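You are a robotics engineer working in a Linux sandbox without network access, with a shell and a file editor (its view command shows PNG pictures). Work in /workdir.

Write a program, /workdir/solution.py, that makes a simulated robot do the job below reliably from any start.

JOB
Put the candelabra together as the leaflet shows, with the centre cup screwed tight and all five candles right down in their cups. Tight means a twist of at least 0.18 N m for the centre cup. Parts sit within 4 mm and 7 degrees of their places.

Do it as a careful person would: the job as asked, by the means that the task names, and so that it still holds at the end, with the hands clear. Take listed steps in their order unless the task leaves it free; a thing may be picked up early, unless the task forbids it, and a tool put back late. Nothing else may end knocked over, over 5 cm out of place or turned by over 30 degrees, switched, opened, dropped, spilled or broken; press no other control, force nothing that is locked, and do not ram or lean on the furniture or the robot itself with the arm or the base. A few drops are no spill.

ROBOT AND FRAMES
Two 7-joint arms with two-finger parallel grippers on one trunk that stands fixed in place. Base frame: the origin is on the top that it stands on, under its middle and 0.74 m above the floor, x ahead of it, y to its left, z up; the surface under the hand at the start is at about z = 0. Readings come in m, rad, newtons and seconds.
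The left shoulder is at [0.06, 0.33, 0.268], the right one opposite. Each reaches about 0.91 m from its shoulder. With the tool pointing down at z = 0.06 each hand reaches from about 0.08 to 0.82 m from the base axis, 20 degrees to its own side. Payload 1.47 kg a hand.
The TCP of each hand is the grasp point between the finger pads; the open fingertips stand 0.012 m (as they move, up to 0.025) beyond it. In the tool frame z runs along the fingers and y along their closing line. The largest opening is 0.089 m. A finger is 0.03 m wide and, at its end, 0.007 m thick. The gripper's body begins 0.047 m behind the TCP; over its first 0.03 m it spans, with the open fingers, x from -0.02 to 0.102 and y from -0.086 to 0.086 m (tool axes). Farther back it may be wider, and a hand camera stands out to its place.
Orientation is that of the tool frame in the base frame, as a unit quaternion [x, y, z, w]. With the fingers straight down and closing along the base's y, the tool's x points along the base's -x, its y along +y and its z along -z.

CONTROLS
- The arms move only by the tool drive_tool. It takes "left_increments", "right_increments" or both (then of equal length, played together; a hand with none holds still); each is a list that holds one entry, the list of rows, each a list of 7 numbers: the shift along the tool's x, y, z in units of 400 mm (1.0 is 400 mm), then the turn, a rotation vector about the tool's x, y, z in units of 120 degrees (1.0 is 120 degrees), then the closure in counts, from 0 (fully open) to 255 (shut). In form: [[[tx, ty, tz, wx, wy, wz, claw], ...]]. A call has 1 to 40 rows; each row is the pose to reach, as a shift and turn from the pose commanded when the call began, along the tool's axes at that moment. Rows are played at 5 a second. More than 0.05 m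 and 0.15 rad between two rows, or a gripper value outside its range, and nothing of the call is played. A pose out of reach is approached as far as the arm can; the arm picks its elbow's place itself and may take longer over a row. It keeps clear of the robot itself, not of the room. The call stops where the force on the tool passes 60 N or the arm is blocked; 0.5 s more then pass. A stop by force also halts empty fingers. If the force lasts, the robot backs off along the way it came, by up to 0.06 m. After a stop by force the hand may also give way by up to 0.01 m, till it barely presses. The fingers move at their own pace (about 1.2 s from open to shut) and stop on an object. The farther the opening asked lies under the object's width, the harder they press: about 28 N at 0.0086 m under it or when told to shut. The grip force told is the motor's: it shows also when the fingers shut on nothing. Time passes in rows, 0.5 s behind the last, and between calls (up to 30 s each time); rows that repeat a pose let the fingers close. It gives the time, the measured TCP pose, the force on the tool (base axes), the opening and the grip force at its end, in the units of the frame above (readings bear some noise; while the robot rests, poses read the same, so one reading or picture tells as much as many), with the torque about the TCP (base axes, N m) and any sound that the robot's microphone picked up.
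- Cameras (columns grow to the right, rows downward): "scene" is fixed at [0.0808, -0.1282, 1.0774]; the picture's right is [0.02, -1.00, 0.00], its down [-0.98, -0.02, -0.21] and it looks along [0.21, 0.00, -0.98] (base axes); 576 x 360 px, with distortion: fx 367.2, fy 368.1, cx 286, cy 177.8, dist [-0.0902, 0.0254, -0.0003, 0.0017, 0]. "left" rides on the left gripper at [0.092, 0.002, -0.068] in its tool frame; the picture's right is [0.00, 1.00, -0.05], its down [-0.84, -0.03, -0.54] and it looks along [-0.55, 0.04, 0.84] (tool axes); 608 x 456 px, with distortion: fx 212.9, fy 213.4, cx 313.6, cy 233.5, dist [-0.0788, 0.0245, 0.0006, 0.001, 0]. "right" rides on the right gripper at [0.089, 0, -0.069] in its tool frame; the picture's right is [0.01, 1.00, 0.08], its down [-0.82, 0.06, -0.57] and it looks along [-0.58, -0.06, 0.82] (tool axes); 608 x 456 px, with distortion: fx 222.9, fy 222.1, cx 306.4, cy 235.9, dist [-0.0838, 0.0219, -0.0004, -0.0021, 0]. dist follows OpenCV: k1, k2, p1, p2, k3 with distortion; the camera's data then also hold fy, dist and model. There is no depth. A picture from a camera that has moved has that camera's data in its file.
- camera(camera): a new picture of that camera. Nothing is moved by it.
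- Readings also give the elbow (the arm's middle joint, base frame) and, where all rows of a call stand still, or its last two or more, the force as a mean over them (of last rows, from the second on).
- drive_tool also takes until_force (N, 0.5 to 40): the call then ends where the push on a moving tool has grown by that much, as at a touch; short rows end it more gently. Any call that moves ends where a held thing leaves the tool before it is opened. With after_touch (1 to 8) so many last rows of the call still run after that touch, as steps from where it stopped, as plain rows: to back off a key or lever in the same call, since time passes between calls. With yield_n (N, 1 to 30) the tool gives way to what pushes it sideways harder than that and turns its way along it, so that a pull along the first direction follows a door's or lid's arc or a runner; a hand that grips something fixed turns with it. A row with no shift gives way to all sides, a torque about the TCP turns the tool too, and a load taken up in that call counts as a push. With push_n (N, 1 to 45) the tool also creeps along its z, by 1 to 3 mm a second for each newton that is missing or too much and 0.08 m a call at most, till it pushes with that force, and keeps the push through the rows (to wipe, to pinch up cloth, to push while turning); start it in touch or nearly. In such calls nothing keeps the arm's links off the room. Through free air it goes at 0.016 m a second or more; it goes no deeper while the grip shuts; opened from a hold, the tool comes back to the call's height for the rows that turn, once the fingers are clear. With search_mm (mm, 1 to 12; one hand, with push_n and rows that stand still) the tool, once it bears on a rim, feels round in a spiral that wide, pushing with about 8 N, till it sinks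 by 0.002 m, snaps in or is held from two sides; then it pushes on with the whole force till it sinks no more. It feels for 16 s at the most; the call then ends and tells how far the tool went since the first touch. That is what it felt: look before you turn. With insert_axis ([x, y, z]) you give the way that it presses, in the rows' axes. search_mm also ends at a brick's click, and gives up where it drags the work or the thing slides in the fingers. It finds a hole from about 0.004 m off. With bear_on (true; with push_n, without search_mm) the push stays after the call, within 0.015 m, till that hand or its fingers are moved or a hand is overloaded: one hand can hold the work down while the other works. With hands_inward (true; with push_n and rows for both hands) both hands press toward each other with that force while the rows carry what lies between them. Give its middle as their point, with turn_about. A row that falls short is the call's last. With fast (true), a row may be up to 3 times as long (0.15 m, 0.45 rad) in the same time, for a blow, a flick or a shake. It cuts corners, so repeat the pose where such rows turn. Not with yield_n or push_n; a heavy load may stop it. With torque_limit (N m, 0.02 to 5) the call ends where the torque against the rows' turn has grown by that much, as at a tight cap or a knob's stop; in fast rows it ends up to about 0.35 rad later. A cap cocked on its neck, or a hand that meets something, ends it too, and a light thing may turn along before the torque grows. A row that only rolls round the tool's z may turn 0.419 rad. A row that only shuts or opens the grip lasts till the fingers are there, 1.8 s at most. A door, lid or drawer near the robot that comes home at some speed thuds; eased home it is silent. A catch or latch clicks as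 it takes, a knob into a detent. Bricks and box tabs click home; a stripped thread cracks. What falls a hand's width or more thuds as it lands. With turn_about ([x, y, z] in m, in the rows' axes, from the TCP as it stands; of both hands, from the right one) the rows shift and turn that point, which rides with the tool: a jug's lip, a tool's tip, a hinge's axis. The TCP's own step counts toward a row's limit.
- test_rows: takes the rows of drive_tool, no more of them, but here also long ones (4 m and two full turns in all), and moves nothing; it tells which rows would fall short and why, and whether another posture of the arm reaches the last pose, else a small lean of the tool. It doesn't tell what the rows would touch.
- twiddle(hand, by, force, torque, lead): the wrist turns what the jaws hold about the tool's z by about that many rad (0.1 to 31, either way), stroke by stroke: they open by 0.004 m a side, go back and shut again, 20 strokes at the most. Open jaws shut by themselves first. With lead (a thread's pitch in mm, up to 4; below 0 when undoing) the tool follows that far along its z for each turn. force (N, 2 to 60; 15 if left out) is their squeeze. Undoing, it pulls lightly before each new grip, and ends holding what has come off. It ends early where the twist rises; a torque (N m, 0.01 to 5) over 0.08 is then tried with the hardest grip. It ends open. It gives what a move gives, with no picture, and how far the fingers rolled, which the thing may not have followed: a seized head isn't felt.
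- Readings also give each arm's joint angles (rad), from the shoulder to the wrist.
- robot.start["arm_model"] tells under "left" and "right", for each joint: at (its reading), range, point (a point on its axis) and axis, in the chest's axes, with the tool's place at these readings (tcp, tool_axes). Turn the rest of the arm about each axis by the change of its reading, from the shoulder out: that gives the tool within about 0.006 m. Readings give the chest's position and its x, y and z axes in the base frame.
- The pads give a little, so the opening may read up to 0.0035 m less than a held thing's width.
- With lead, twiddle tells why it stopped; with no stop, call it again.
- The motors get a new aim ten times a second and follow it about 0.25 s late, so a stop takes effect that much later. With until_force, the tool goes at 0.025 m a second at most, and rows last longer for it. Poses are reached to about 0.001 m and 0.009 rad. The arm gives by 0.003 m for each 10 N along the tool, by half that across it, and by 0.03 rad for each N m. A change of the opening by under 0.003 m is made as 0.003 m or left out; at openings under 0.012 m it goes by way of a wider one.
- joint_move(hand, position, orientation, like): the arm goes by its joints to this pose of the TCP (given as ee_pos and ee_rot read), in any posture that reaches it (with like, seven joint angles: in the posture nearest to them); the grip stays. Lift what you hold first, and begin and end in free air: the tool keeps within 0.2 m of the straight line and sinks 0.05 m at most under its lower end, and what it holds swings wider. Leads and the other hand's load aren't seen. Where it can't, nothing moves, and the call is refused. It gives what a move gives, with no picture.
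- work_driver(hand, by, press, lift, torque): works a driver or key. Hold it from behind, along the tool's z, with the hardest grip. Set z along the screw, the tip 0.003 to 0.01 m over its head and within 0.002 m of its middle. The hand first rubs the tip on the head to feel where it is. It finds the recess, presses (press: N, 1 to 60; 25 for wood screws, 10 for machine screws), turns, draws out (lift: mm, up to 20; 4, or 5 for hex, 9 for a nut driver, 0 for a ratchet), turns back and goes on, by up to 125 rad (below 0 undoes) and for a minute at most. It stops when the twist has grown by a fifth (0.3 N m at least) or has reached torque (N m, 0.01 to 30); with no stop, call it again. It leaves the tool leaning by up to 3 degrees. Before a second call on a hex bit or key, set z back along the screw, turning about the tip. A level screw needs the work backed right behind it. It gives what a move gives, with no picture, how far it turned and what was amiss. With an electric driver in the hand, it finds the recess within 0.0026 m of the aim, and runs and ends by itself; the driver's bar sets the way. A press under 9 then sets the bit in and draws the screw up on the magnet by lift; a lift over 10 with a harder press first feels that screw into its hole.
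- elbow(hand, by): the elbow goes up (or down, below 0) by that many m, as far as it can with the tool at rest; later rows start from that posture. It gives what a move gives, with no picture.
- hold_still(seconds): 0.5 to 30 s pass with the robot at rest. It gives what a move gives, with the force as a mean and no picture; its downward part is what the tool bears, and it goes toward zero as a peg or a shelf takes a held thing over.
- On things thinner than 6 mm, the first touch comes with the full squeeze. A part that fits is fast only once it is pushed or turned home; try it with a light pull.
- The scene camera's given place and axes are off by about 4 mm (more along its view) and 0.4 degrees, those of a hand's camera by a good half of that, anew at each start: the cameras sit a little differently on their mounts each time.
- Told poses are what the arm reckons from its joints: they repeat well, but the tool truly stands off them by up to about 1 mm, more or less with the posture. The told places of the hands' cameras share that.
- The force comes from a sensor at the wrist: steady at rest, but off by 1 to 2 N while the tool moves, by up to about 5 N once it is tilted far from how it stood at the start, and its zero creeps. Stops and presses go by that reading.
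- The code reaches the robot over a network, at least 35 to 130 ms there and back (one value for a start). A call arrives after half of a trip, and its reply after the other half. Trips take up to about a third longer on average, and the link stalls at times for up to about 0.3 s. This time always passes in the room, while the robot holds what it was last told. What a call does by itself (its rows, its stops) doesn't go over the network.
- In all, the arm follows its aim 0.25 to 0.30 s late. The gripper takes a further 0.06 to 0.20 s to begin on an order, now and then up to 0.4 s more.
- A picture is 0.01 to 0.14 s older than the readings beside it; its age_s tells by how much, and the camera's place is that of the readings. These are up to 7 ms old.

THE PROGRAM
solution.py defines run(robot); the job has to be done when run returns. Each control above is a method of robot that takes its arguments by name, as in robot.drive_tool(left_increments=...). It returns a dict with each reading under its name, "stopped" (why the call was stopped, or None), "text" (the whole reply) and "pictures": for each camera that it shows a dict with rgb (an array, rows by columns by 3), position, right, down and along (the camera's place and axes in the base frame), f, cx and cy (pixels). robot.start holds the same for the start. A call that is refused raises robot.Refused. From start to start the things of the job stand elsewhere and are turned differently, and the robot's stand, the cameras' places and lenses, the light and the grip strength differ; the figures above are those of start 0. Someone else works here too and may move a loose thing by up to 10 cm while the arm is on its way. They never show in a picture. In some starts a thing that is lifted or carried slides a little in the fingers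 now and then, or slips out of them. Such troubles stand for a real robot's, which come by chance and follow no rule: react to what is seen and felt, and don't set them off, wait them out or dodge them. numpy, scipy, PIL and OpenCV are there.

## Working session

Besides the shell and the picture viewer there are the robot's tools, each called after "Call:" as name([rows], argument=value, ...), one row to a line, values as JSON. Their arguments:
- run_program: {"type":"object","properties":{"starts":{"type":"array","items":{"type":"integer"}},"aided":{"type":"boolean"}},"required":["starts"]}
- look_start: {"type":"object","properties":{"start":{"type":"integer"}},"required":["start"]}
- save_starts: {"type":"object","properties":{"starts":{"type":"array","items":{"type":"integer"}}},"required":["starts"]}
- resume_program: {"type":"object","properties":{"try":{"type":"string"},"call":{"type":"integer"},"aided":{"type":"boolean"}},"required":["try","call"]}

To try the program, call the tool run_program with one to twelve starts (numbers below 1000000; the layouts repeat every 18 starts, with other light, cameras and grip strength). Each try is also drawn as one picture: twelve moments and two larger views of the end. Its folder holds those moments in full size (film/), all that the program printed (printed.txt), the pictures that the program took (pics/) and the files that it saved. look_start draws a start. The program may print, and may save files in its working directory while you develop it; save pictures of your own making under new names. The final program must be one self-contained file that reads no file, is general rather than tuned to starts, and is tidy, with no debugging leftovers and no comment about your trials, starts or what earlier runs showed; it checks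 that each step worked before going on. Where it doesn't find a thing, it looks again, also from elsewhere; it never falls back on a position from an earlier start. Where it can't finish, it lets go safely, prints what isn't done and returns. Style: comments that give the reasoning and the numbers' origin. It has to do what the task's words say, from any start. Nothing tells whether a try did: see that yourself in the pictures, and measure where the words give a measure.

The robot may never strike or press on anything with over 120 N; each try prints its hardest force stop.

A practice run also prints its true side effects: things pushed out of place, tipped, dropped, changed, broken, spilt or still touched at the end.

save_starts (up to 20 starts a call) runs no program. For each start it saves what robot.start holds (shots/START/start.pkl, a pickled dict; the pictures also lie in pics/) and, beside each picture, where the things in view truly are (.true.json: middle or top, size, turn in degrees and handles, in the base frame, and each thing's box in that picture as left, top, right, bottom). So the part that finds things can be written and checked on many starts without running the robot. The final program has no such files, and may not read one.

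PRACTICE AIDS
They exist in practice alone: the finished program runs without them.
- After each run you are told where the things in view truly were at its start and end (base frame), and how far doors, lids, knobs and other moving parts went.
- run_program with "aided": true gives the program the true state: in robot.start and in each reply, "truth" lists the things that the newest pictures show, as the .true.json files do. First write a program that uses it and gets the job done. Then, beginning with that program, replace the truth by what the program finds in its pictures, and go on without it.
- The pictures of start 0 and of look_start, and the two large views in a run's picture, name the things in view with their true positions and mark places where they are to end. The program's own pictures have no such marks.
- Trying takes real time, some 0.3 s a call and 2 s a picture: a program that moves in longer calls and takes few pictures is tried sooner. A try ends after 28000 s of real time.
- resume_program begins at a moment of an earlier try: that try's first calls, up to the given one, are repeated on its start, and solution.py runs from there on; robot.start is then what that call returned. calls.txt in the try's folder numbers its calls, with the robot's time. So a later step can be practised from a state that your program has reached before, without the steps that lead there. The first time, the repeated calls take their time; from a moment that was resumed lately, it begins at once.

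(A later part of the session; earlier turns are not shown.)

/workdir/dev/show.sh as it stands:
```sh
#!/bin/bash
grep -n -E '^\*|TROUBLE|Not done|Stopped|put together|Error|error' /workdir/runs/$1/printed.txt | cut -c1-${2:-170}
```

Call:
run_program(starts=[4,1], aided=true)

```text
start 4: the program ran to its end; ended at 1266 s after 512 calls; force stops 0; side effects: none; picture: runs/020_start4/film.png
truly, at the start (base frame, m): long branch middle [0.546, 0.1, 0.02], turned 59.0 degrees; spacer bead middle [0.562, -0.118, 0.01], turned 119.0 degrees; short branch middle [0.322, -0.117, 0.02], turned -133.0 degrees; drip pan middle [0.519, 0.22, 0.005], turned 72.0 degrees; drip pan middle [0.279, 0.221, 0.005], turned -86.0 degrees; drip pan middle [0.667, 0.272, 0.005], turned -52.0 degrees; drip pan middle [0.548, 0.396, 0.005], turned -3.0 degrees; red candle middle [0.227, 0.103, 0.053], turned 32.0 degrees; red candle middle [0.181, 0.065, 0.053], turned -21.0 degrees; red candle middle [0.135, 0.027, 0.053], turned 121.0 degrees; red candle middle [0.242, 0.038, 0.053], turned -19.0 degrees; red candle middle [0.196, 0.0, 0.053], turned 37.0 degrees; centre cup middle [0.29, 0.125, 0.022], turned -122.0 degrees; candelabra foot middle [0.437, 0.132, 0.08], turned -97.0 degrees; candle holder block middle [0.2, 0.042, 0.011], turned -141.0 degrees; wax taper tin middle [0.326, -0.322, 0.065], turned -156.0 degrees
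truly, at the end (base frame, m): long branch middle [0.431, 0.125, 0.115], turned -109.0 degrees; spacer bead middle [0.43, 0.124, 0.121], turned -55.0 degrees; short branch middle [0.431, 0.125, 0.153], turned 161.0 degrees; drip pan middle [0.468, 0.233, 0.118], turned 144.0 degrees; drip pan middle [0.394, 0.016, 0.118], turned 104.0 degrees; drip pan middle [0.511, 0.097, 0.156], turned 173.0 degrees; drip pan middle [0.351, 0.153, 0.156], turned 48.0 degrees; red candle middle [0.468, 0.234, 0.167], turned -126.0 degrees; red candle middle [0.51, 0.098, 0.205], turned -148.0 degrees; red candle middle [0.43, 0.126, 0.225], turned 2.0 degrees; red candle middle [0.393, 0.016, 0.166], turned 51.0 degrees; red candle middle [0.351, 0.153, 0.204], turned -3.0 degrees; centre cup middle [0.43, 0.125, 0.171], turned 72.0 degrees; wax taper tin middle [0.326, -0.322, 0.065], turned -156.0 degrees; candelabra foot middle [0.43, 0.125, 0.08], turned -108.0 degrees; silver polish tin middle [0.184, -0.47, 0.05], turned -101.0 degrees
                                                                                                                                                                                                                                                                                                                                                                                                                                                                                                                                                                                                                                                                                                                                                                                                                                                                                                                                                                                                                                                                                                                                                                                                                                                                                                                                                                                                         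                                                                                                                                                                                                                                                                                                                                                                                                                                                                                                                                                                                                                                                                                                                                                                                                                                                                                                                                                                                                                                                                                                                                                              
cpu 142 calls 512 views 119

start 1: the program ran to its end; ended at 1220 s after 549 calls; force stops 0; side effects: none; picture: runs/020_start1/film.png
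truly, at the start (base frame, m): long branch middle [0.406, 0.362, 0.012], turned 90.0 degrees; spacer bead middle [0.327, 0.246, 0.002], turned -15.0 degrees; short branch middle [0.521, -0.105, 0.012], turned 83.0 degrees; drip pan middle [0.141, 0.132, -0.004], turned 13.0 degrees; drip pan middle [0.255, 0.38, -0.004], turned -89.0 degrees; drip pan middle [0.143, 0.053, -0.004], turned -86.0 degrees; drip pan middle [0.473, 0.095, -0.004], turned -18.0 degrees; red candle middle [0.233, -0.109, 0.045], turned 75.0 degrees; red candle middle [0.248, -0.167, 0.045], turned 12.0 degrees; red candle middle [0.263, -0.225, 0.045], turned -95.0 degrees; red candle middle [0.299, -0.123, 0.045], turned -119.0 degrees; red candle middle [0.314, -0.181, 0.045], turned 124.0 degrees; centre cup middle [0.232, -0.018, 0.007], turned -87.0 degrees; leaflet middle [0.561, 0.416, 0.123], turned -83.0 degrees; candelabra foot middle [0.321, 0.108, 0.071], turned -84.0 degrees; candle holder block middle [0.277, -0.16, 0.003], turned -75.0 degrees
truly, at the end (base frame, m): long branch middle [0.32, 0.101, 0.107], turned -93.0 degrees; spacer bead middle [0.32, 0.102, 0.112], turned -17.0 degrees; short branch middle [0.32, 0.102, 0.144], turned -3.0 degrees; drip pan middle [0.326, 0.216, 0.109], turned 143.0 degrees; drip pan middle [0.405, 0.098, 0.147], turned -25.0 degrees; drip pan middle [0.236, 0.106, 0.147], turned 113.0 degrees; drip pan middle [0.315, -0.014, 0.109], turned -66.0 degrees; red candle middle [0.326, 0.217, 0.158], turned -130.0 degrees; red candle middle [0.237, 0.108, 0.197], turned 105.0 degrees; red candle middle [0.321, 0.103, 0.216], turned 1.0 degrees; red candle middle [0.315, -0.014, 0.158], turned 57.0 degrees; red candle middle [0.405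, 0.097, 0.196], turned 121.0 degrees; centre cup middle [0.32, 0.102, 0.162], turned -150.0 degrees; candelabra foot middle [0.32, 0.102, 0.071], turned -93.0 degrees; candle holder block middle [0.277, -0.159, 0.003], turned -75.0 degrees; wax taper tin middle [0.704, -0.235, 0.057], turned -114.0 degrees
                                                                                                                                                                                                                                                                                                                                                                                                                                                                                                                                                                                                                                                                                                                                                                                                                                                                                                                                                                                                                                                                                                                                                                                                                                                                                                                                                                                                                                                                                                                                                                                                                                                                                                                                                                                                                                                                                                                                                                                                                                                                                                                                                                           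                                                                                                                                                                                                                                                                                                                                                                                            
cpu 157 calls 549 views 135
```

```bash
cd /workdir; dev/show.sh 020_start4 150 | grep -v -E 'track foot|====|candidates' 
```

```text
50:* find foot err [-1.4 -1.5 -4. ] yaw 7.0 tilt 0.0/0 (1.3s)
63:* sight_post err [ 0.1 -0.  -1.2] yaw -1.0 tilt 0.0/0 (0.5s)
64:* sight_post err [ 0.1  0.1 -1.6] yaw -1.4 tilt 0.0/0 (0.5s)
82:* sight_post err [0.4 0.2 0.4] yaw -0.7 tilt 0.0/0 (1.0s)
83:* calibrate left [0.14 1.9  1.21] [ 0.04  0.26 -0.01] right [-0.74  0.95 -2.47] [ 0.39 -0.15  0.  ] level -0.6 foot err [0.4 0.2 0.4] yaw -0.7 tilt
96:* identify centre cup 0.70 err [-0.4  0.1  0.9] tilt 0.0/0 (2.7s)
97:* find long branch err [-1.  -1.   0.9] yaw -0.1 tilt 0.0/0; short branch err [-0.6  0.1  0.9] yaw 1.4 tilt 0.0/0; drip pan err [ 0.   0.3 -0.1] ti
98:* rehearse [0.24, 0.08, 0.11, 0.43, 0.15, 0.07, 0.12, 0.07, 0.04, 0.07, 0.08, 0.16, 0.15] (7.5s)
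99:* rehearse [0.23, 0.08, 0.11, 0.75, 0.14, 0.1, 0.12, 0.07, 0.04, 0.07, 0.08, 0.16, 0.15] (7.4s)
101:* plan #0 long branch left slant 0 from [ 0.54  0.1  -0.  ] to [0.44 0.13 0.09] final True (0.1s)
108:* track long branch 0.71 err [-0.9 -0.8  0.9] yaw 0.4 tilt 0.0/0 (0.1s)
118:* sight_held long branch agree 0.53 moved [-1.1  0.2 -0. ] [ 0.5 -0.   0.6] err [-0.5 -0.9  1.1] yaw 0.4 tilt 0.5/0 (0.2s)
122:* lower long branch True calls 1 off(tool) [ 0.   0.1 -0.7] (0.0s)
127:* gauge long branch rise -0.5 agree 0.51 err [-0.2 -1.1  0.9] yaw 0.1 tilt 0.0/0 (0.2s)
129:* plan #1 bead left slant 0 from [ 0.56 -0.12 -0.  ] to [0.44 0.13 0.11] final True (0.2s)
136:* track bead 0.71 err [-1.1  0.7  0.9] tilt 0.0/0 (0.0s)
146:* sight_held bead agree 0.75 moved [-1.3  0.4  0. ] [ 0.2 -1.   0. ] err [ 0.6 -1.6  0.1] tilt 0.9/0 (0.1s)
151:* lower bead True calls 2 off(tool) [-2.2  2.6  0.7] (0.0s)
156:* gauge bead rise 0.9 agree 0.58 err [1.  0.8 0.9] tilt 0.0/0 (0.2s)
158:* plan #2 short branch left slant 0 from [ 0.32 -0.12 -0.  ] to [0.44 0.13 0.13] final True (0.1s)
166:* track short branch 0.65 err [-0.6 -0.1  0.9] yaw 0.5 tilt 0.0/0 (0.1s)
175:* sight_held short branch agree 0.59 moved [-0.3  0.2  4.2] [-0.1  0.3  0.5] err [-0.4  0.4  1. ] yaw 0.5 tilt 0.3/0 (0.2s)
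179:* lower short branch True calls 1 off(tool) [-0.2 -0.  -1.2] (0.0s)
184:* gauge short branch rise 0.6 agree 0.61 err [-0.  -0.2  0.9] yaw -0.1 tilt 0.0/0 (0.4s)
186:* plan #3 centre cup right slant 0 from [ 0.29  0.13 -0.  ] to [0.44 0.13 0.15] final True (0.2s)
194:* track centre cup 0.75 err [-0.4 -0.4  0.9] tilt 0.0/0 (0.1s)
205:* sight_held centre cup agree 0.67 moved [-0.2 -0.1 -0. ] [-0.2  1.6 -0. ] err [ 0.6 -0.2  0.5] tilt 1.8/0 (0.1s)
209:* lower centre cup True calls 1 off(tool) [-0.2  0.2  1.4] (0.0s)
218:* gauge centre cup rise 0.9 agree 0.63 err [0.7 0.  0.9] tilt 0.0/0 (0.4s)
237:* plan #4 drip pan left slant -12 from [ 0.52  0.22 -0.  ] to [ 0.3  -0.04 -0.  ] final False (8.7s)
242:* track drip pan 0.82 err [-0.5 -0.2 -0.1] tilt 0.0/0 (0.0s)
251:* sight_held drip pan agree 0.79 moved [-0.7  0.1  0. ] [ 0.1 -0.1 -0. ] err [-0.9  0.5  0.1] tilt 0.0/0 (0.1s)
257:* plan #4 drip pan left slant 0 from [ 0.3  -0.04 -0.  ] to [0.46 0.25 0.11] final True (0.2s)
261:* track drip pan 0.84 err [-0.5  0.5 -0.1] tilt 0.0/0 (0.1s)
271:* sight_held drip pan agree 0.66 moved [-0.6 -0.1  0. ] [-0.1 -0.6 -0. ] err [ 0.  -1.8  0.2] tilt 0.4/0 (0.1s)
276:* lower drip pan True calls 2 off(tool) [-2.9  2.8  0.9] (0.0s)
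281:* gauge drip pan rise 0.3 agree 0.76 err [-0.3  0.3 -0.3] tilt 0.0/0 (0.3s)
283:* plan #5 drip pan right slant 0 from [ 0.28  0.22 -0.  ] to [0.41 0.02 0.11] final True (0.2s)
290:* track drip pan 0.91 err [-0.2  0.1 -0.1] tilt 0.0/0 (0.1s)
300:* sight_held drip pan agree 0.85 moved [-1.2  0.2 -0. ] [-0.2 -0.3 -0. ] err [-0.3  1.3 -0.4] tilt 0.1/0 (0.1s)
305:* lower drip pan True calls 2 off(tool) [-0.2 -2.9  1.4] (0.0s)
310:* gauge drip pan rise 0.2 agree 0.88 err [-0.4  0.6 -0.3] tilt 0.0/0 (0.4s)
312:* plan #6 drip pan left slant 0 from [ 0.67  0.27 -0.  ] to [0.52 0.12 0.15] final True (0.2s)
317:* track drip pan 0.89 err [-0.2 -0.4 -0.1] tilt 0.0/0 (0.0s)
326:* sight_held drip pan agree 0.70 moved [-1.2  0.4  0. ] [ 0.3 -0.8 -0. ] err [-1.8 -0.3  0. ] tilt 0.8/0 (0.1s)
331:* lower drip pan True calls 2 off(tool) [ 2.4 -2.3  5.1] (0.0s)
336:* gauge drip pan rise 0.3 agree 0.90 err [-0.9 -0.5 -0.3] tilt 0.0/0 (0.4s)
338:* plan #7 drip pan left slant 0 from [ 0.55  0.4  -0.  ] to [0.35 0.15 0.15] final True (0.2s)
343:* track drip pan 0.90 err [-0.5 -0.6 -0.1] tilt 0.0/0 (0.1s)
352:* sight_held drip pan agree 0.81 moved [-0.1  0.1 -5.6] [ 0.1  0.  -0. ] err [-0.9  0.   0.8] tilt 0.5/0 (0.1s)
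356:* lower drip pan True calls 1 off(tool) [-0.3  0.2 -0.2] (0.0s)
361:* gauge drip pan rise 0.4 agree 0.80 err [-0.8 -0.4 -0.3] tilt 0.0/0 (0.3s)
363:* plan #8 candle right slant 0 from [0.23 0.1  0.  ] to [ 0.42 -0.12 -0.  ] final False (7.4s)
368:* track candle 0.64 err [-0.1  0.5  0.9] tilt 0.0/0 (0.0s)
376:* sight_held candle agree 0.86 moved [-1.2 -0.2 -0. ] [-0.2 -0.  -0. ] err [ 1.2 -0.9  0. ] tilt 0.3/0 (0.1s)
382:* plan #8 candle left slant 0 from [ 0.42 -0.12 -0.  ] to [0.46 0.25 0.12] final True (0.2s)
390:* track candle 0.78 err [0.9 0.4 0.9] tilt 0.0/0 (0.0s)
400:* sight_held candle agree 0.72 moved [0.2 0.5 2.6] [0.2 0.6 0. ] err [-1.3  0.4  0.6] tilt 0.4/0 (0.1s)
408:* lower candle True calls 5 off(tool) [-5.2  3.1  0.3] (0.1s)
411:  TROUBLE the left hand was held up [snap 12]
429:* gauge candle rise -1.1 agree 0.56 err [-0.5 -0.3 -0.1] tilt 1.6/1 (1.2s)
432:* plan #9 candle right slant 0 from [0.24 0.04 0.  ] to [0.41 0.02 0.12] final True (0.2s)
438:* track candle 0.62 err [5.8 0.7 0.9] tilt 0.0/0 (0.0s)
448:* sight_held candle agree 0.76 moved [3.6 0.1 0. ] [0.2 0.3 0. ] err [0.5 2.5 0. ] tilt 0.2/0 (0.1s)
456:* lower candle True calls 5 off(tool) [-3.2 -0.5  1. ] (0.0s)
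461:* gauge candle rise 1.1 agree 0.51 err [ 0.5 -0.5  0.9] tilt 0.7/0 (0.4s)
463:* plan #10 candle right slant 0 from [0.18 0.06 0.  ] to [ 0.42 -0.12 -0.  ] final False (7.6s)
468:* track candle 0.58 err [-0.2  0.3  0.9] tilt 0.0/0 (0.0s)
476:* sight_held candle agree 0.86 moved [-0.8  0.1 -0. ] [-0.3 -0.1 -0. ] err [ 1.3 -0.5  0.9] tilt 0.1/0 (0.1s)
482:* plan #10 candle left slant 0 from [ 0.42 -0.12 -0.  ] to [0.51 0.11 0.15] final True (0.2s)
490:* track candle 0.80 err [-0.5 -0.1  0.9] tilt 0.0/0 (0.0s)
498:* sight_held candle agree 0.61 moved [-1.  -0.1 -0. ] [-0.1 -0.2  0. ] err [-1.   0.4  0.2] tilt 0.4/0 (0.1s)
506:* lower candle True calls 5 off(tool) [-2.1  2.9 -0.7] (0.1s)
509:  TROUBLE the left hand was held up [snap 18]
527:* gauge candle rise -0.4 agree 0.54 err [-0.4  0.3 -0.1] tilt 2.0/2 (1.0s)
530:* plan #11 candle left slant 0 from [0.2 0.  0. ] to [0.35 0.15 0.15] final True (0.2s)
535:* track candle 0.61 err [-1.  -0.5  0.9] tilt 0.0/0 (0.0s)
543:* sight_held candle agree 0.70 moved [-0.7  0.5 -0. ] [0.3 0.1 0. ] err [-1.  -0.1  0.5] tilt 0.3/0 (0.1s)
550:* lower candle True calls 4 off(tool) [-1.4  0.7  1.1] (0.1s)
553:  TROUBLE the left hand was held up [snap 22]
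571:* gauge candle rise -1.3 agree 0.52 err [ 0.1 -0.4  0.9] tilt 0.2/0 (1.1s)
574:* plan #12 candle right slant -12 from [0.13 0.03 0.  ] to [ 0.34 -0.08 -0.  ] final False (7.1s)
580:* track candle 0.60 err [-7.  -6.3  0.9] tilt 0.0/0 (0.0s)
583:* track candle 0.60 err [-6.4 -5.7  0.9] tilt 0.0/0 (0.0s)
591:* sight_held candle agree 0.80 moved [-1.1  0.5  5.6] [0.2 8.5 0. ] err [-10.5  -4.8  -5.3] tilt 8.4/0 (0.1s)
597:* plan #12 candle left slant 0 from [ 0.34 -0.08 -0.  ] to [0.43 0.13 0.17] final True (0.2s)
605:* track candle 0.76 err [-0.4  0.8  0.9] tilt 0.0/0 (0.0s)
615:* sight_held candle agree 0.72 moved [-0.1  0.1 -0. ] [-0.5  0.1  0. ] err [0.5 0.7 0.5] tilt 0.5/0 (0.1s)
623:* lower candle True calls 5 off(tool) [ 2.2 -1.4 -0.3] (0.1s)
626:  TROUBLE the left hand was held up [snap 27]
644:* gauge candle rise -1.1 agree 0.66 err [-0.4  0.1 -0.1] tilt 2.1/2 (1.3s)
656:* gauge long branch rise -1.8 agree 0.48 err [-0.4 -0.3  0.9] yaw 0.0 tilt 0.0/0 (2.1s)
658:* gauge bead rise 55.4 agree 0.48 err [ 0.5  0.8 56.3] tilt 0.0/0 (1.7s)
669:* gauge bead rise 0.3 agree 0.51 err [0.5 0.6 0.9] tilt 0.0/0 (1.3s)
671:* gauge short branch rise -1.6 agree 0.44 err [-0.4 -0.3  0.9] yaw -0.1 tilt 0.0/0 (1.8s)
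673:* gauge centre cup rise -1.2 agree 0.56 err [ 0.6 -0.3  0.9] tilt 0.0/0 (1.6s)
675:* gauge drip pan rise -1.4 agree 0.76 err [-0.   0.5 -0.3] tilt 0.0/0 (1.6s)
677:* gauge drip pan rise -1.6 agree 0.71 err [-0.8 -0.  -0.3] tilt 0.0/0 (1.6s)
679:* gauge drip pan rise -1.0 agree 0.72 err [-0.1 -0.  -0.3] tilt 0.0/0 (1.6s)
681:* gauge drip pan rise -1.0 agree 0.76 err [-0.8 -0.5 -0.3] tilt 0.0/0 (1.6s)
683:* gauge candle rise -0.6 agree 0.66 err [-0.2  0.7 -0.1] tilt 1.4/1 (1.6s)
685:* gauge candle rise -1.4 agree 0.56 err [ 0.2 -0.2  0.9] tilt 0.2/0 (1.6s)
687:* gauge candle rise 0.3 agree 0.65 err [ 0.1  0.2 -0.1] tilt 1.7/2 (1.6s)
689:* gauge candle rise -0.8 agree 0.67 err [-0.8 -0.7  0.9] tilt 0.3/0 (1.6s)
691:* gauge candle rise -0.1 agree 0.57 err [-0.6  0.1 -0.1] tilt 2.1/2 (1.6s)
696:The candelabra is put together.
```

View /workdir/runs/020_start1/film.png

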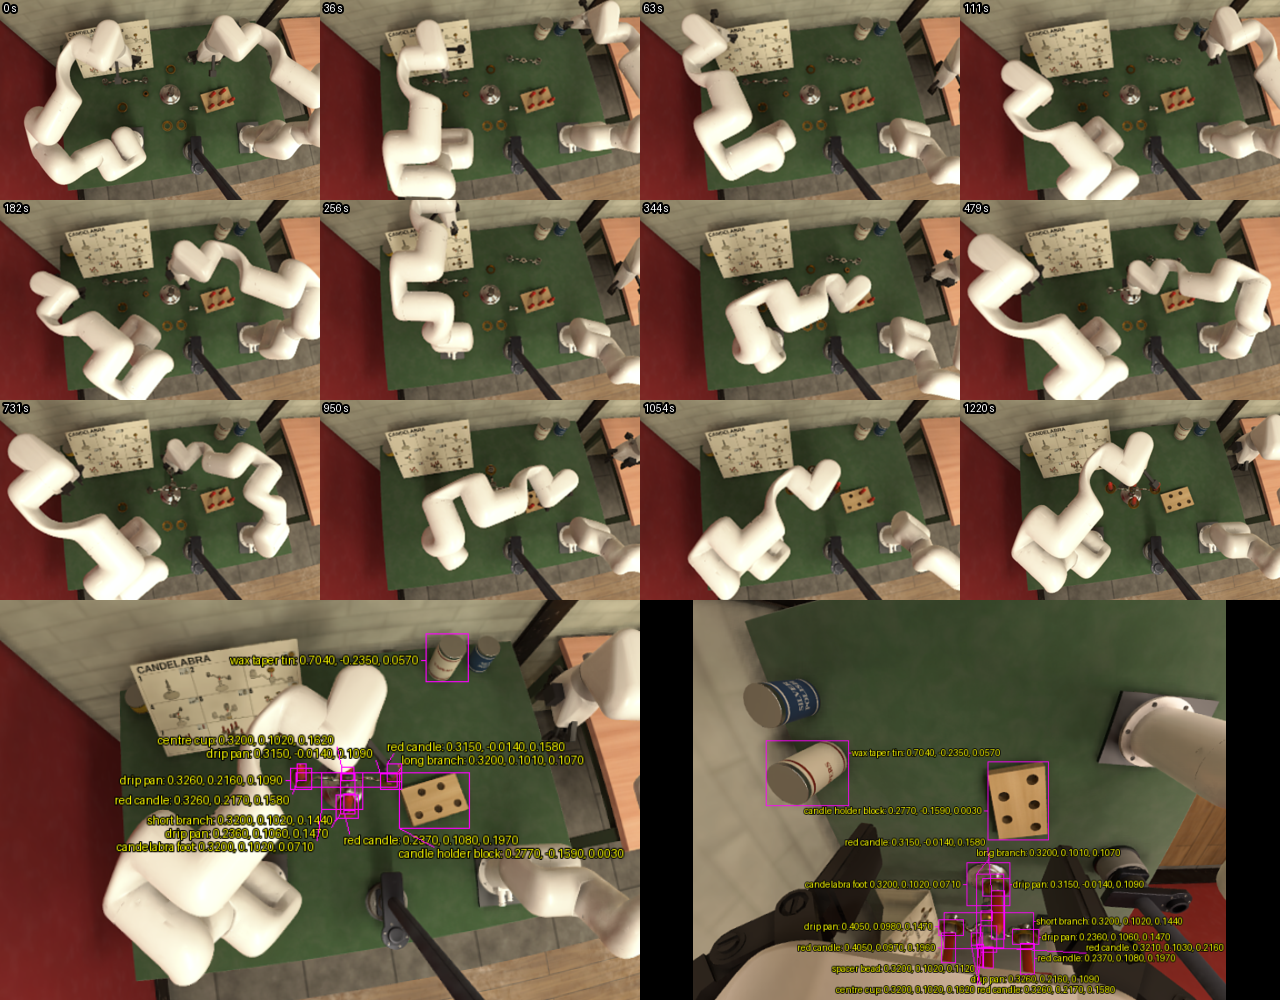

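```bash
cd /workdir && wc -l src/*.py dev/*.py && cat src/p1_shapes.py src/p2_edges.py
```

```text
   213 src/p1_shapes.py
   236 src/p2_edges.py
   364 src/p3_room.py
   136 src/p4_find.py
   218 src/p5_look.py
   190 src/p6_handle.py
   261 src/p7_job.py
    95 dev/base0.py
    11 dev/cal1.py
    49 dev/cal2.py
    74 dev/lib.py
    99 dev/log.py
    17 dev/resume.py
    29 dev/util.py
  1992 total
"""Assemble the candelabra with two arms and their hand cameras."""
import contextlib
import copy
import itertools
from functools import cached_property

import cv2
import numpy as np
from scipy import ndimage
from scipy.spatial import ConvexHull, cKDTree
from scipy.spatial.transform import Rotation

MM = 0.001
DEG = np.pi / 180
X, Y, Z = np.eye(3)
inv = np.linalg.inv


# ---------------------------------------------------------------------------
# Poses: 4 x 4 matrices, or stacks of them
# ---------------------------------------------------------------------------

def norm(v):
    return np.linalg.norm(v, axis=-1)


def unit(v):
    return v / (norm(v)[..., None] + 1e-12)


def wrap(angle, period=2 * np.pi):
    return (angle + period / 2) % period - period / 2


def heading(v):
    return np.arctan2(v[..., 1], v[..., 0])


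def shift(v):
    v = np.asarray(v, float)
    pose = np.tile(np.eye(4), v.shape[:-1] + (1, 1))
    pose[..., :3, 3] = v
    return pose


def turn(axis, angle=1.0):
    vector = np.asarray(angle, float)[..., None] * axis
    pose = shift(0 * vector)
    pose[..., :3, :3] = Rotation.from_rotvec(vector.reshape(-1, 3)).as_matrix().reshape(vector.shape + (3,))
    return pose


def place(pose):
    return pose[..., :3, 3]


def rotvec(pose):
    return Rotation.from_matrix(pose[..., :3, :3]).as_rotvec()


def carry(pose, points):
    """Points given in the frame of a pose, seen from outside."""
    return points @ np.swapaxes(pose[..., :3, :3], -1, -2) + (place(pose)[:, None] if pose.ndim == 3 else place(pose))


def about(point, motion):
    """The motion with its turn made about this point."""
    return shift(point) @ motion @ shift(-point)


def lattice(*axes):
    return np.stack(np.meshgrid(*axes, indexing="ij"), -1).reshape(-1, len(axes))


def span(reach, step):
    """Steps to both sides of zero."""
    count = round(reach / step)
    return np.arange(-count, count + 1) * step


# ---------------------------------------------------------------------------
# Shapes of the parts, in mm. A body is a pair: its edge elements (point,
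# tangent, the normals of the two faces that meet there) and a test for inside.
# ---------------------------------------------------------------------------

PITCH = 1.5  # mm between edge elements, some 3 px at working distance
FACETS = 48  # such a polygon lies within 0.2 % of its circle


def stations(a, b):
    count = max(1, round(norm(b - a) / PITCH))
    return a + (b - a) * (np.arange(count)[:, None] + 0.5) / count


def elements(*columns):
    return np.stack(np.broadcast_arrays(*columns), -2).reshape(-1, 4, 3)


def spun(vectors, axis, count, phase=0.0):
    """Copies of the vectors, evenly spread round the axis."""
    return carry(turn(axis, (np.arange(count) + phase) * 2 * np.pi / count), np.atleast_2d(vectors))


def sleeve(points, tangent, normal, axis):
    """Lengthwise elements of a round face; the two that the view grazes form its outline."""
    return elements(spun(points, axis, FACETS), spun(tangent, axis, FACETS),
                    spun(normal, axis, FACETS, -0.5), spun(normal, axis, FACETS, 0.5))


def turned(profile, x=0.0):
    """A body of revolution about the upright through x. Its (radius, height) corners run up the outside."""
    corners = np.array([(r, 0, z) for r, z in profile], float)
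    following = np.roll(corners, -1, 0)
    normals = np.cross(Y, unit(following - corners))
    edges = []
    for a, b, before, after in zip(corners, following, np.roll(normals, 1, 0), normals):
        if a[0] > 0:
            edges.append(elements(*(spun(v, Z, round(2 * np.pi * a[0] / PITCH)) for v in (a, Y, before, after))))
        if a[0] + b[0] > 0 and abs(b[2] - a[2]) > PITCH:
            edges.append(sleeve(stations(a, b), unit(b - a), after, Z))
    edges = np.concatenate(edges)
    edges[:, 0, 0] += x
    section = np.zeros((2000, 3000), np.uint8)  # at 0.1 mm
    cv2.fillPoly(section, [np.round(np.array(profile) * 10).astype(np.int32)], 1)
    return edges, lambda px, py, pz: section[(pz * 10).astype(int), (np.hypot(px - x, py) * 10).astype(int)] > 0


def tube(path, radius):
    """A round rod along (x, z) corners."""
    corners = np.array([(x, 0, z) for x, z in path], float)
    edges, core = [], []
    for a, b in zip(corners, corners[1:]):
        core.append(stations(a, b))
        edges.append(sleeve(core[-1] - a + radius * Y, unit(b - a), Y, unit(b - a)))
        edges[-1][:, 0] += a
    core = cKDTree(np.concatenate(core)[:, ::2])
    return np.concatenate(edges), lambda px, py, pz: (
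        np.hypot(core.query(np.stack(np.broadcast_arrays(px, pz), -1))[0], py) < radius)


def square(side, bottom, top, hole=False):
    """A square post, or a square hole, round the z axis."""
    edges, sign = [], -1 if hole else 1
    for out, along in ((X, Y), (Y, -X), (-X, -Y), (-Y, X)):
        a, b = (out - along) * side / 2, (out + along) * side / 2
        edges += [elements(stations(a + top * Z, b + top * Z), along, Z, sign * out),
                  elements(stations(a + bottom * Z, b + bottom * Z), along, sign * Z, sign * out),
                  elements(stations(b + bottom * Z, b + top * Z), Z, sign * out, sign * along)]
    return np.concatenate(edges), lambda px, py, pz: (
        (np.maximum(abs(px), abs(py)) < side / 2) & (pz > bottom) & (pz < top))


class Shape:
    """A part's form in metres, with its origin in the middle of its underside and z up."""

    def __init__(self, name, colour, bodies, hole=None):
        self.name, self.colour = name, colour
        edges = np.concatenate([body[0] for body in bodies + [hole] if body])
        low, high = np.floor(edges[:, 0].min(0)), np.ceil(edges[:, 0].max(0))
        cells = np.ix_(*(np.arange(a, b) + 0.5 for a, b in zip(low, high)))
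        solid = np.any([inside(*cells) for _, inside in bodies], axis=0)
        self.solid = np.pad(solid & ~hole[1](*cells) if hole else solid, 1)
        self.low, self.high = low * MM, high * MM
        self.middle, self.radius = (self.low + self.high) / 2, norm(self.high - self.low) / 2
        self.points, self.tangents, self.normals = edges[:, 0] * MM, edges[:, 1], edges[:, 2:]
        self.crease = (edges[:, 2] * edges[:, 3]).sum(1) < np.cos(35 * DEG)
        skin = np.argwhere(self.solid & ~ndimage.binary_erosion(self.solid))
        self.cloud = (skin[np.unique(skin // 5, axis=0, return_index=True)[1]] - 0.5) * MM + self.low

    def blocks(self, points, eye):
        """Which sight lines from the points to the eye pass through the part (all in its own frame)."""
        enter, leave = cross_box(points, eye, self.low, self.high)
        hit = enter < leave
        steps = enter[hit, None] + (leave - enter)[hit, None] * np.linspace(0, 1, round(self.high[2] / (1.5 * MM)) + 20)
        probes = points[hit, None] + steps[..., None] * (eye - points[hit])[:, None]
        cells = ((probes - self.low) / MM + 1).astype(int)
        hit[hit] = self.solid[cells[..., 0], cells[..., 1], cells[..., 2]].any(1)
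        return hit


def cross_box(points, eye, low, high):
    """Shares of the way from each point to the eye at which it enters and leaves a box."""
    a, b = (low - points) / (eye - points + 1e-12), (high - points) / (eye - points + 1e-12)
    return np.minimum(a, b).max(-1).clip(0, None), np.maximum(a, b).min(-1).clip(None, 1)


# The profiles were traced from close side views of the parts, rectified to scale.
SOCKET = [(0, 0), (14, 0), (16, 2.4), (9, 7), (9, 11), (19, 15.8), (19, 17.8), (14.1, 17.8), (14.1, 42), (12.1, 42),
          (10.8, 40.4), (10.8, 22), (0, 22)]


def branch(name, arm):
    """A hub with a square hole and a candle socket on each side, arm mm from its middle."""
    bend = [(15, 8), (0.28 * arm, 8), (0.43 * arm, 23), (0.51 * arm, 25), (0.59 * arm, 23), (0.74 * arm, 8), (arm - 9, 8)]
    bodies = [turned([(0, 0), (15, 0), (16, 1), (16, 15), (15, 16), (0, 16)])]
    for side in (-1, 1):
        bodies += [turned(SOCKET, side * arm), tube([(side * x, z) for x, z in bend], 4.5)]
    return Shape(name, "silver", bodies, square(12.6, 0, 16, hole=True))


LONG, SHORT = branch("long branch", 115), branch("short branch", 85)
FOOT = Shape("foot", "silver", [
    turned([(0, 0), (60, 0), (60, 5), (47, 14), (19, 27), (11, 40), (16, 46), (10, 56), (12, 72), (9, 86), (16, 90),
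            (16, 95), (0, 95)]),
    square(11.3, 95, 148.5), turned([(0, 148), (3.8, 148), (3.8, 161), (0, 161)])])
BEAD = Shape("bead", "gold", [turned([
    (9.6, 0), (13, 0), (16.3, 3), (17.9, 7), (18.5, 11), (17.9, 15), (16.3, 19), (13, 22), (9.6, 22), (8.7, 21),
    (8.7, 1)])])
CUP = Shape("centre cup", "silver", [turned([
    (4, 0), (12, 0), (12, 14), (17, 18), (17, 23), (14, 26), (14, 46), (12, 46), (10.8, 44.4), (10.8, 26), (0, 26),
    (0, 16), (4, 16)])])
PAN = Shape("drip pan", "gold", [turned([(14.8, 0), (23, 0), (28, 4.5), (28, 10.7), (24.8, 10.7), (22, 3.7), (14.8, 3.7)])])
CANDLE = Shape("candle", "red", [turned([(0, 0), (10.5, 0), (10.5, 88), (3, 100), (0, 100)])])


# ---------------------------------------------------------------------------
# The hand, as boxes in the tool frame
# ---------------------------------------------------------------------------

WIDEST = 0.0888


def fingertip(opening):
    """How far the fingertips stand beyond the TCP: they swing on 55 mm links."""
    return np.sqrt(0.055 ** 2 - (opening / 2 - 0.009) ** 2) - 0.0297


def hand_boxes(opening):
    """Low and high corners; the first six boxes are the fingers."""
    half, tip = opening / 2, fingertip(opening)
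    finger = np.array([[(-0.016, half, tip - 0.036), (0.016, half + 0.012, tip)],
                       [(-0.016, half - 0.003, tip - 0.05), (0.016, half + 0.024, tip - 0.036)],
                       [(-0.016, half - 0.003, -0.09), (0.016, half + 0.04, tip - 0.05)]])
    body = [[(-0.029, -0.052, -0.15), (0.029, 0.052, -0.047)],
            [(-0.04, -0.045, -0.29), (0.04, 0.045, -0.14)],  # wrist
            [(0.07, -0.016, -0.1), (0.112, 0.016, -0.06)],  # camera
            [(0.03, -0.006, -0.13), (0.08, 0.006, -0.085)],  # its bracket
            [(-0.055, -0.016, -0.12), (-0.03, 0.016, -0.084)]]  # the box on the hand's back
    return np.concatenate([finger, np.sort(finger * (1, -1, 1), axis=1), body])


# ---------------------------------------------------------------------------
# Pictures, and fitting the shapes to their edges. Polished metal takes any
# colour from its surroundings, so places are measured by edges alone.
# ---------------------------------------------------------------------------

class Thing:
    def __init__(self, shape, pose):
        self.shape, self.pose = shape, pose

    @property
    def middle(self):
        return carry(self.pose, self.shape.middle)

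    @property
    def cloud(self):
        return carry(self.pose, self.shape.cloud)


class Mount:
    """How a camera truly sits against its told pose."""

    def __init__(self):
        self.error = np.eye(4)


def sample(image, pixels):
    count = pixels.size // 2
    sheet = np.resize(pixels.astype(np.float32), (count // 512 + 1, 512, 2))  # OpenCV takes at most 32767 rows
    values = cv2.remap(image, sheet, None, cv2.INTER_LINEAR).reshape(sheet.size // 2, -1)
    return values[:count].reshape(pixels.shape[:-1] + image.shape[2:])


class View:
    def __init__(self, picture, mount, tool=None, opening=WIDEST):
        self.rgb = np.ascontiguousarray(picture["rgb"], np.uint8)
        self.mount, self.tool, self.opening = mount, tool, opening
        self.told = shift(picture["position"])
        axes = np.transpose([picture["right"], picture["down"], picture["along"]])
        self.told[:3, :3] = Rotation.from_matrix(axes).as_matrix()
        self.focal = np.array([picture["f"], picture.get("fy", picture["f"])])
        self.centre = np.array([picture["cx"], picture["cy"]])
        self.dist = np.array(picture.get("dist", np.zeros(5)), float)
        self.size = np.array(self.rgb.shape[1::-1])
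        self.focus, self.scope = np.zeros(3), np.inf
        self.load = None  # the thing that the hand held when it took the picture

    def near(self, point, reach):
        """The same picture, in which only the edges near a point count."""
        view = copy.copy(self)
        view.focus, view.scope = point, reach
        return view

    @property
    def pose(self):
        return self.told @ self.mount.error

    @property
    def eye(self):
        return place(self.pose)

    def project(self, points):
        return self.pixels(carry(inv(self.pose), points))

    def pixels(self, local):
        x, y = np.moveaxis(local[..., :2] / local[..., 2:].clip(1e-3, None), -1, 0)
        k1, k2, p1, p2, k3 = self.dist
        # Beyond the picture's corner the lens formula would fold back.
        rr = np.minimum(x * x + y * y, 1.5 * ((self.centre / self.focal) ** 2).sum())
        bulge = 1 + rr * (k1 + rr * (k2 + rr * k3)) + 2 * (p1 * y + p2 * x).clip(-0.1, 0.1)
        return np.stack([x * bulge + p2 * rr, y * bulge + p1 * rr], -1) * self.focal + self.centre

    def slopes(self, points):
        """Pixels that each point moves for a metre along x, y and z."""
        return (self.project(points[:, None] + 1e-5 * np.eye(3)) - self.project(points)[:, None]) / 1e-5

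    def frames(self, pixels, margin=4):
        return ((pixels > margin) & (pixels < self.size - 1 - margin)).all(-1)

    def shows(self, points):
        """Which points are in a hand's picture and not behind its fingers."""
        boxes, back = hand_boxes(self.opening)[:7, :, None], inv(self.tool)
        enter, leave = cross_box(carry(back, points), carry(back, self.eye), boxes[:, 0] - MM, boxes[:, 1] + MM)
        return self.frames(self.project(points)) & (enter >= leave).all(0)

    def outline(self, group, others=()):
        """Points and tangents of those edges of a group of things that this camera can see."""
        found = []
        for thing in group:
            shape = thing.shape
            sight = unit(carry(inv(thing.pose), self.eye) - shape.points)[:, None]
            facing = (shape.normals * sight).sum(-1)
            # Silver shows a line, too, where what it mirrors changes from the cloth to the room.
            rising = (2 * facing[..., None] * shape.normals - sight) @ thing.pose[2, :3] > -0.15
            tone = (facing > 0) * (1 + rising * (shape.colour == "silver"))
            shown = (tone[:, 0] != tone[:, 1]) | (shape.crease & (tone[:, 0] > 0))
            # Sight lines start a cell off the surface, else the part would hide its own edges.
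            proud = shape.points[shown] + 1.2 * MM * unit(shape.normals[shown].sum(1))
            found.append((carry(thing.pose, shape.points[shown]), shape.tangents[shown] @ thing.pose[:3, :3].T,
                          carry(thing.pose, proud)))
        points, tangents, proud = map(np.concatenate, zip(*found))
        seen = self.shows(points) & (norm(points - self.focus) < self.scope)
        for thing in {*group, *others, self.load} - {None}:
            back = inv(thing.pose)
            seen[seen] = ~thing.shape.blocks(carry(back, proud[seen]), carry(back, self.eye))
        return points[seen], tangents[seen]

    def across(self, points, tangents):
        """Unit normals of edges in the picture."""
        return unit((self.slopes(points) * tangents[..., None]).sum(1))[:, ::-1] * (1, -1)

    @cached_property
    def grain(self):
        """Per pixel the doubled angle of the edge there as a vector: of length 1 on a clear edge, 0 on cloth."""
        image = cv2.GaussianBlur(np.log(self.rgb.astype(np.float32) + 25), (0, 0), 0.7)
        gx, gy = (cv2.Sobel(image, -1, *order, scale=1 / 8) for order in ((1, 0), (0, 1)))
        power = (gx * gx + gy * gy).sum(2)
        noise = 8 * np.median(power) + 2e-4
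        return np.dstack([(gx * gx - gy * gy).sum(2), 2 * (gx * gy).sum(2)]) / (power + noise)[..., None]

    @cached_property
    def tints(self):
        """Per pixel the logs of red over green, of green over blue, and of green."""
        red, green, blue = np.moveaxis(np.log(cv2.GaussianBlur(self.rgb.astype(np.float32), (0, 0), 1.2) + 4), 2, 0)
        return np.dstack([red - green, green - blue, green])

    @cached_property
    def cloth(self):
        """Where the picture shows bare cloth: wide, smooth, and green against the rest of this picture."""
        redness, yellowness, brightness = np.moveaxis(self.tints, 2, 0)
        smooth = norm(cv2.GaussianBlur(self.grain, (0, 0), 1)) < 0.3
        greenest = np.percentile(redness[smooth], 10)
        sure = smooth & (redness < greenest + 0.05)
        # Sheen greys the cloth, hence the loose bound; a greenish wall is brighter or yellower.
        like = (smooth & (redness < greenest / 2 + 0.1) & (brightness < np.median(brightness[sure]) + 0.6)
                & (yellowness < np.median(yellowness[sure]) + 0.2))
        patches = ndimage.label(ndimage.binary_opening(like, np.ones((3, 3))))[0]
        return (np.bincount(patches.ravel())[patches] > like.size / 100) & (patches > 0)

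    def find_edges(self, pixels, normals, reach):
        """The likeliest edge within reach pixels along each normal, and its weight."""
        steps = span(reach + 1.5, 0.5)
        along = normals[:, None, ::-1] * (1, -1)
        image = cv2.GaussianBlur(self.rgb.astype(np.float32), (0, 0), 0.6)
        line = sum(sample(image, pixels[:, None] + steps[:, None] * normals[:, None] + side * along) for side in (-1, 0, 1)) / 3
        rise = norm(line[:, 2:] - line[:, :-2])
        before, here, after = rise[:, :-2], rise[:, 1:-1], rise[:, 2:]
        offsets = steps[2:-2] + 0.25 * (before - after) / np.minimum(before - 2 * here + after, -1e-6)
        contrast = here / (norm(line[:, 2:-2]) + 40)
        strength = (here >= before) * (here >= after) * contrast ** 2 / (contrast ** 2 + 0.05 ** 2)
        best = np.arange(len(pixels)), (strength * contrast ** 0.3 * np.exp(-(offsets / reach) ** 2)).argmax(1)
        return pixels + offsets[best].clip(-reach - 1, reach + 1)[:, None] * normals, strength[best]


def agreement(group, views, motions=np.eye(4)[None], others=(), blur=0.0, most=250):
    """For each motion of the group, how well its edges lie on like edges of the pictures: 0 by chance, 1 at best."""
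    total, count = np.zeros(len(motions)), np.zeros(len(motions))
    for view in views:
        points, tangents = view.outline(group, others)
        stride = len(points) // most + 1
        points, tangents = points[::stride], tangents[::stride]
        if len(points) < 10:
            continue
        moved = carry(motions, points)
        pixels = view.project(moved)
        tx, ty = np.moveaxis(unit(view.project(carry(motions, points + 1e-4 * tangents)) - pixels), -1, 0)
        grain = sample(cv2.GaussianBlur(view.grain, (0, 0), blur) if blur else view.grain, pixels)
        total += (grain[..., 0] * (ty * ty - tx * tx) - grain[..., 1] * 2 * tx * ty).sum(1)
        count += len(points)
    return total / np.maximum(count, 30)


def refine(group, views, slack, others=(), frame=None, mount=None, reaches=(4, 2.5, 1.5, 1.5)):
    """Move a group rigidly onto the pictures' edges by robust least squares.

    slack is how far it may be off: three shifts and three turns in the given frame (by default upright,
    at its middle). With a mount, that camera's error is solved for as well.
    """
    frame = shift(group[0].middle) if frame is None else frame
    slack = np.r_[slack, np.array([3 * MM] * 3 + [0.3 * DEG] * 3) * bool(mount)] + 1e-9
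    moved = np.zeros(12)
    for reach in reaches:
        rows, gaps, weights = [], [], []
        for view in views:
            points, tangents = view.outline(group, others)
            if len(points) == 0:
                continue
            pixels, normals = view.project(points), view.across(points, tangents)
            edges, weight = view.find_edges(pixels, normals, reach)
            pull = (view.slopes(points) * normals[:, None]).sum(-1)
            twists = [np.hstack([pull @ f[:3, :3], np.cross(points - place(f), pull) @ f[:3, :3]]) for f in (frame, view.pose)]
            rows.append(np.hstack([twists[0], -twists[1] * (view.mount is mount)]) * slack)
            gaps.append(((edges - pixels) * normals).sum(1))
            weights.append(weight)
        if not rows:
            return
        rows, gaps, weights = map(np.concatenate, (rows, gaps, weights))
        step = np.zeros(12)
        for scale in (0.8, 0.5, 0.35, 0.35):
            weighted = rows.T * weights / (1 + ((gaps - rows @ step) / (scale * reach)) ** 2)
            step = np.linalg.solve(weighted @ rows + np.eye(12), weighted @ gaps - moved)
        moved += step
        step = step * slack
        motion = frame @ shift(step[:3]) @ turn(step[3:6]) @ inv(frame)
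        frame = shift(carry(motion, place(frame)) - place(frame)) @ frame
        for thing in group:
            thing.pose = motion @ thing.pose
        if mount:
            mount.error = mount.error @ shift(step[6:9]) @ turn(step[9:])
```

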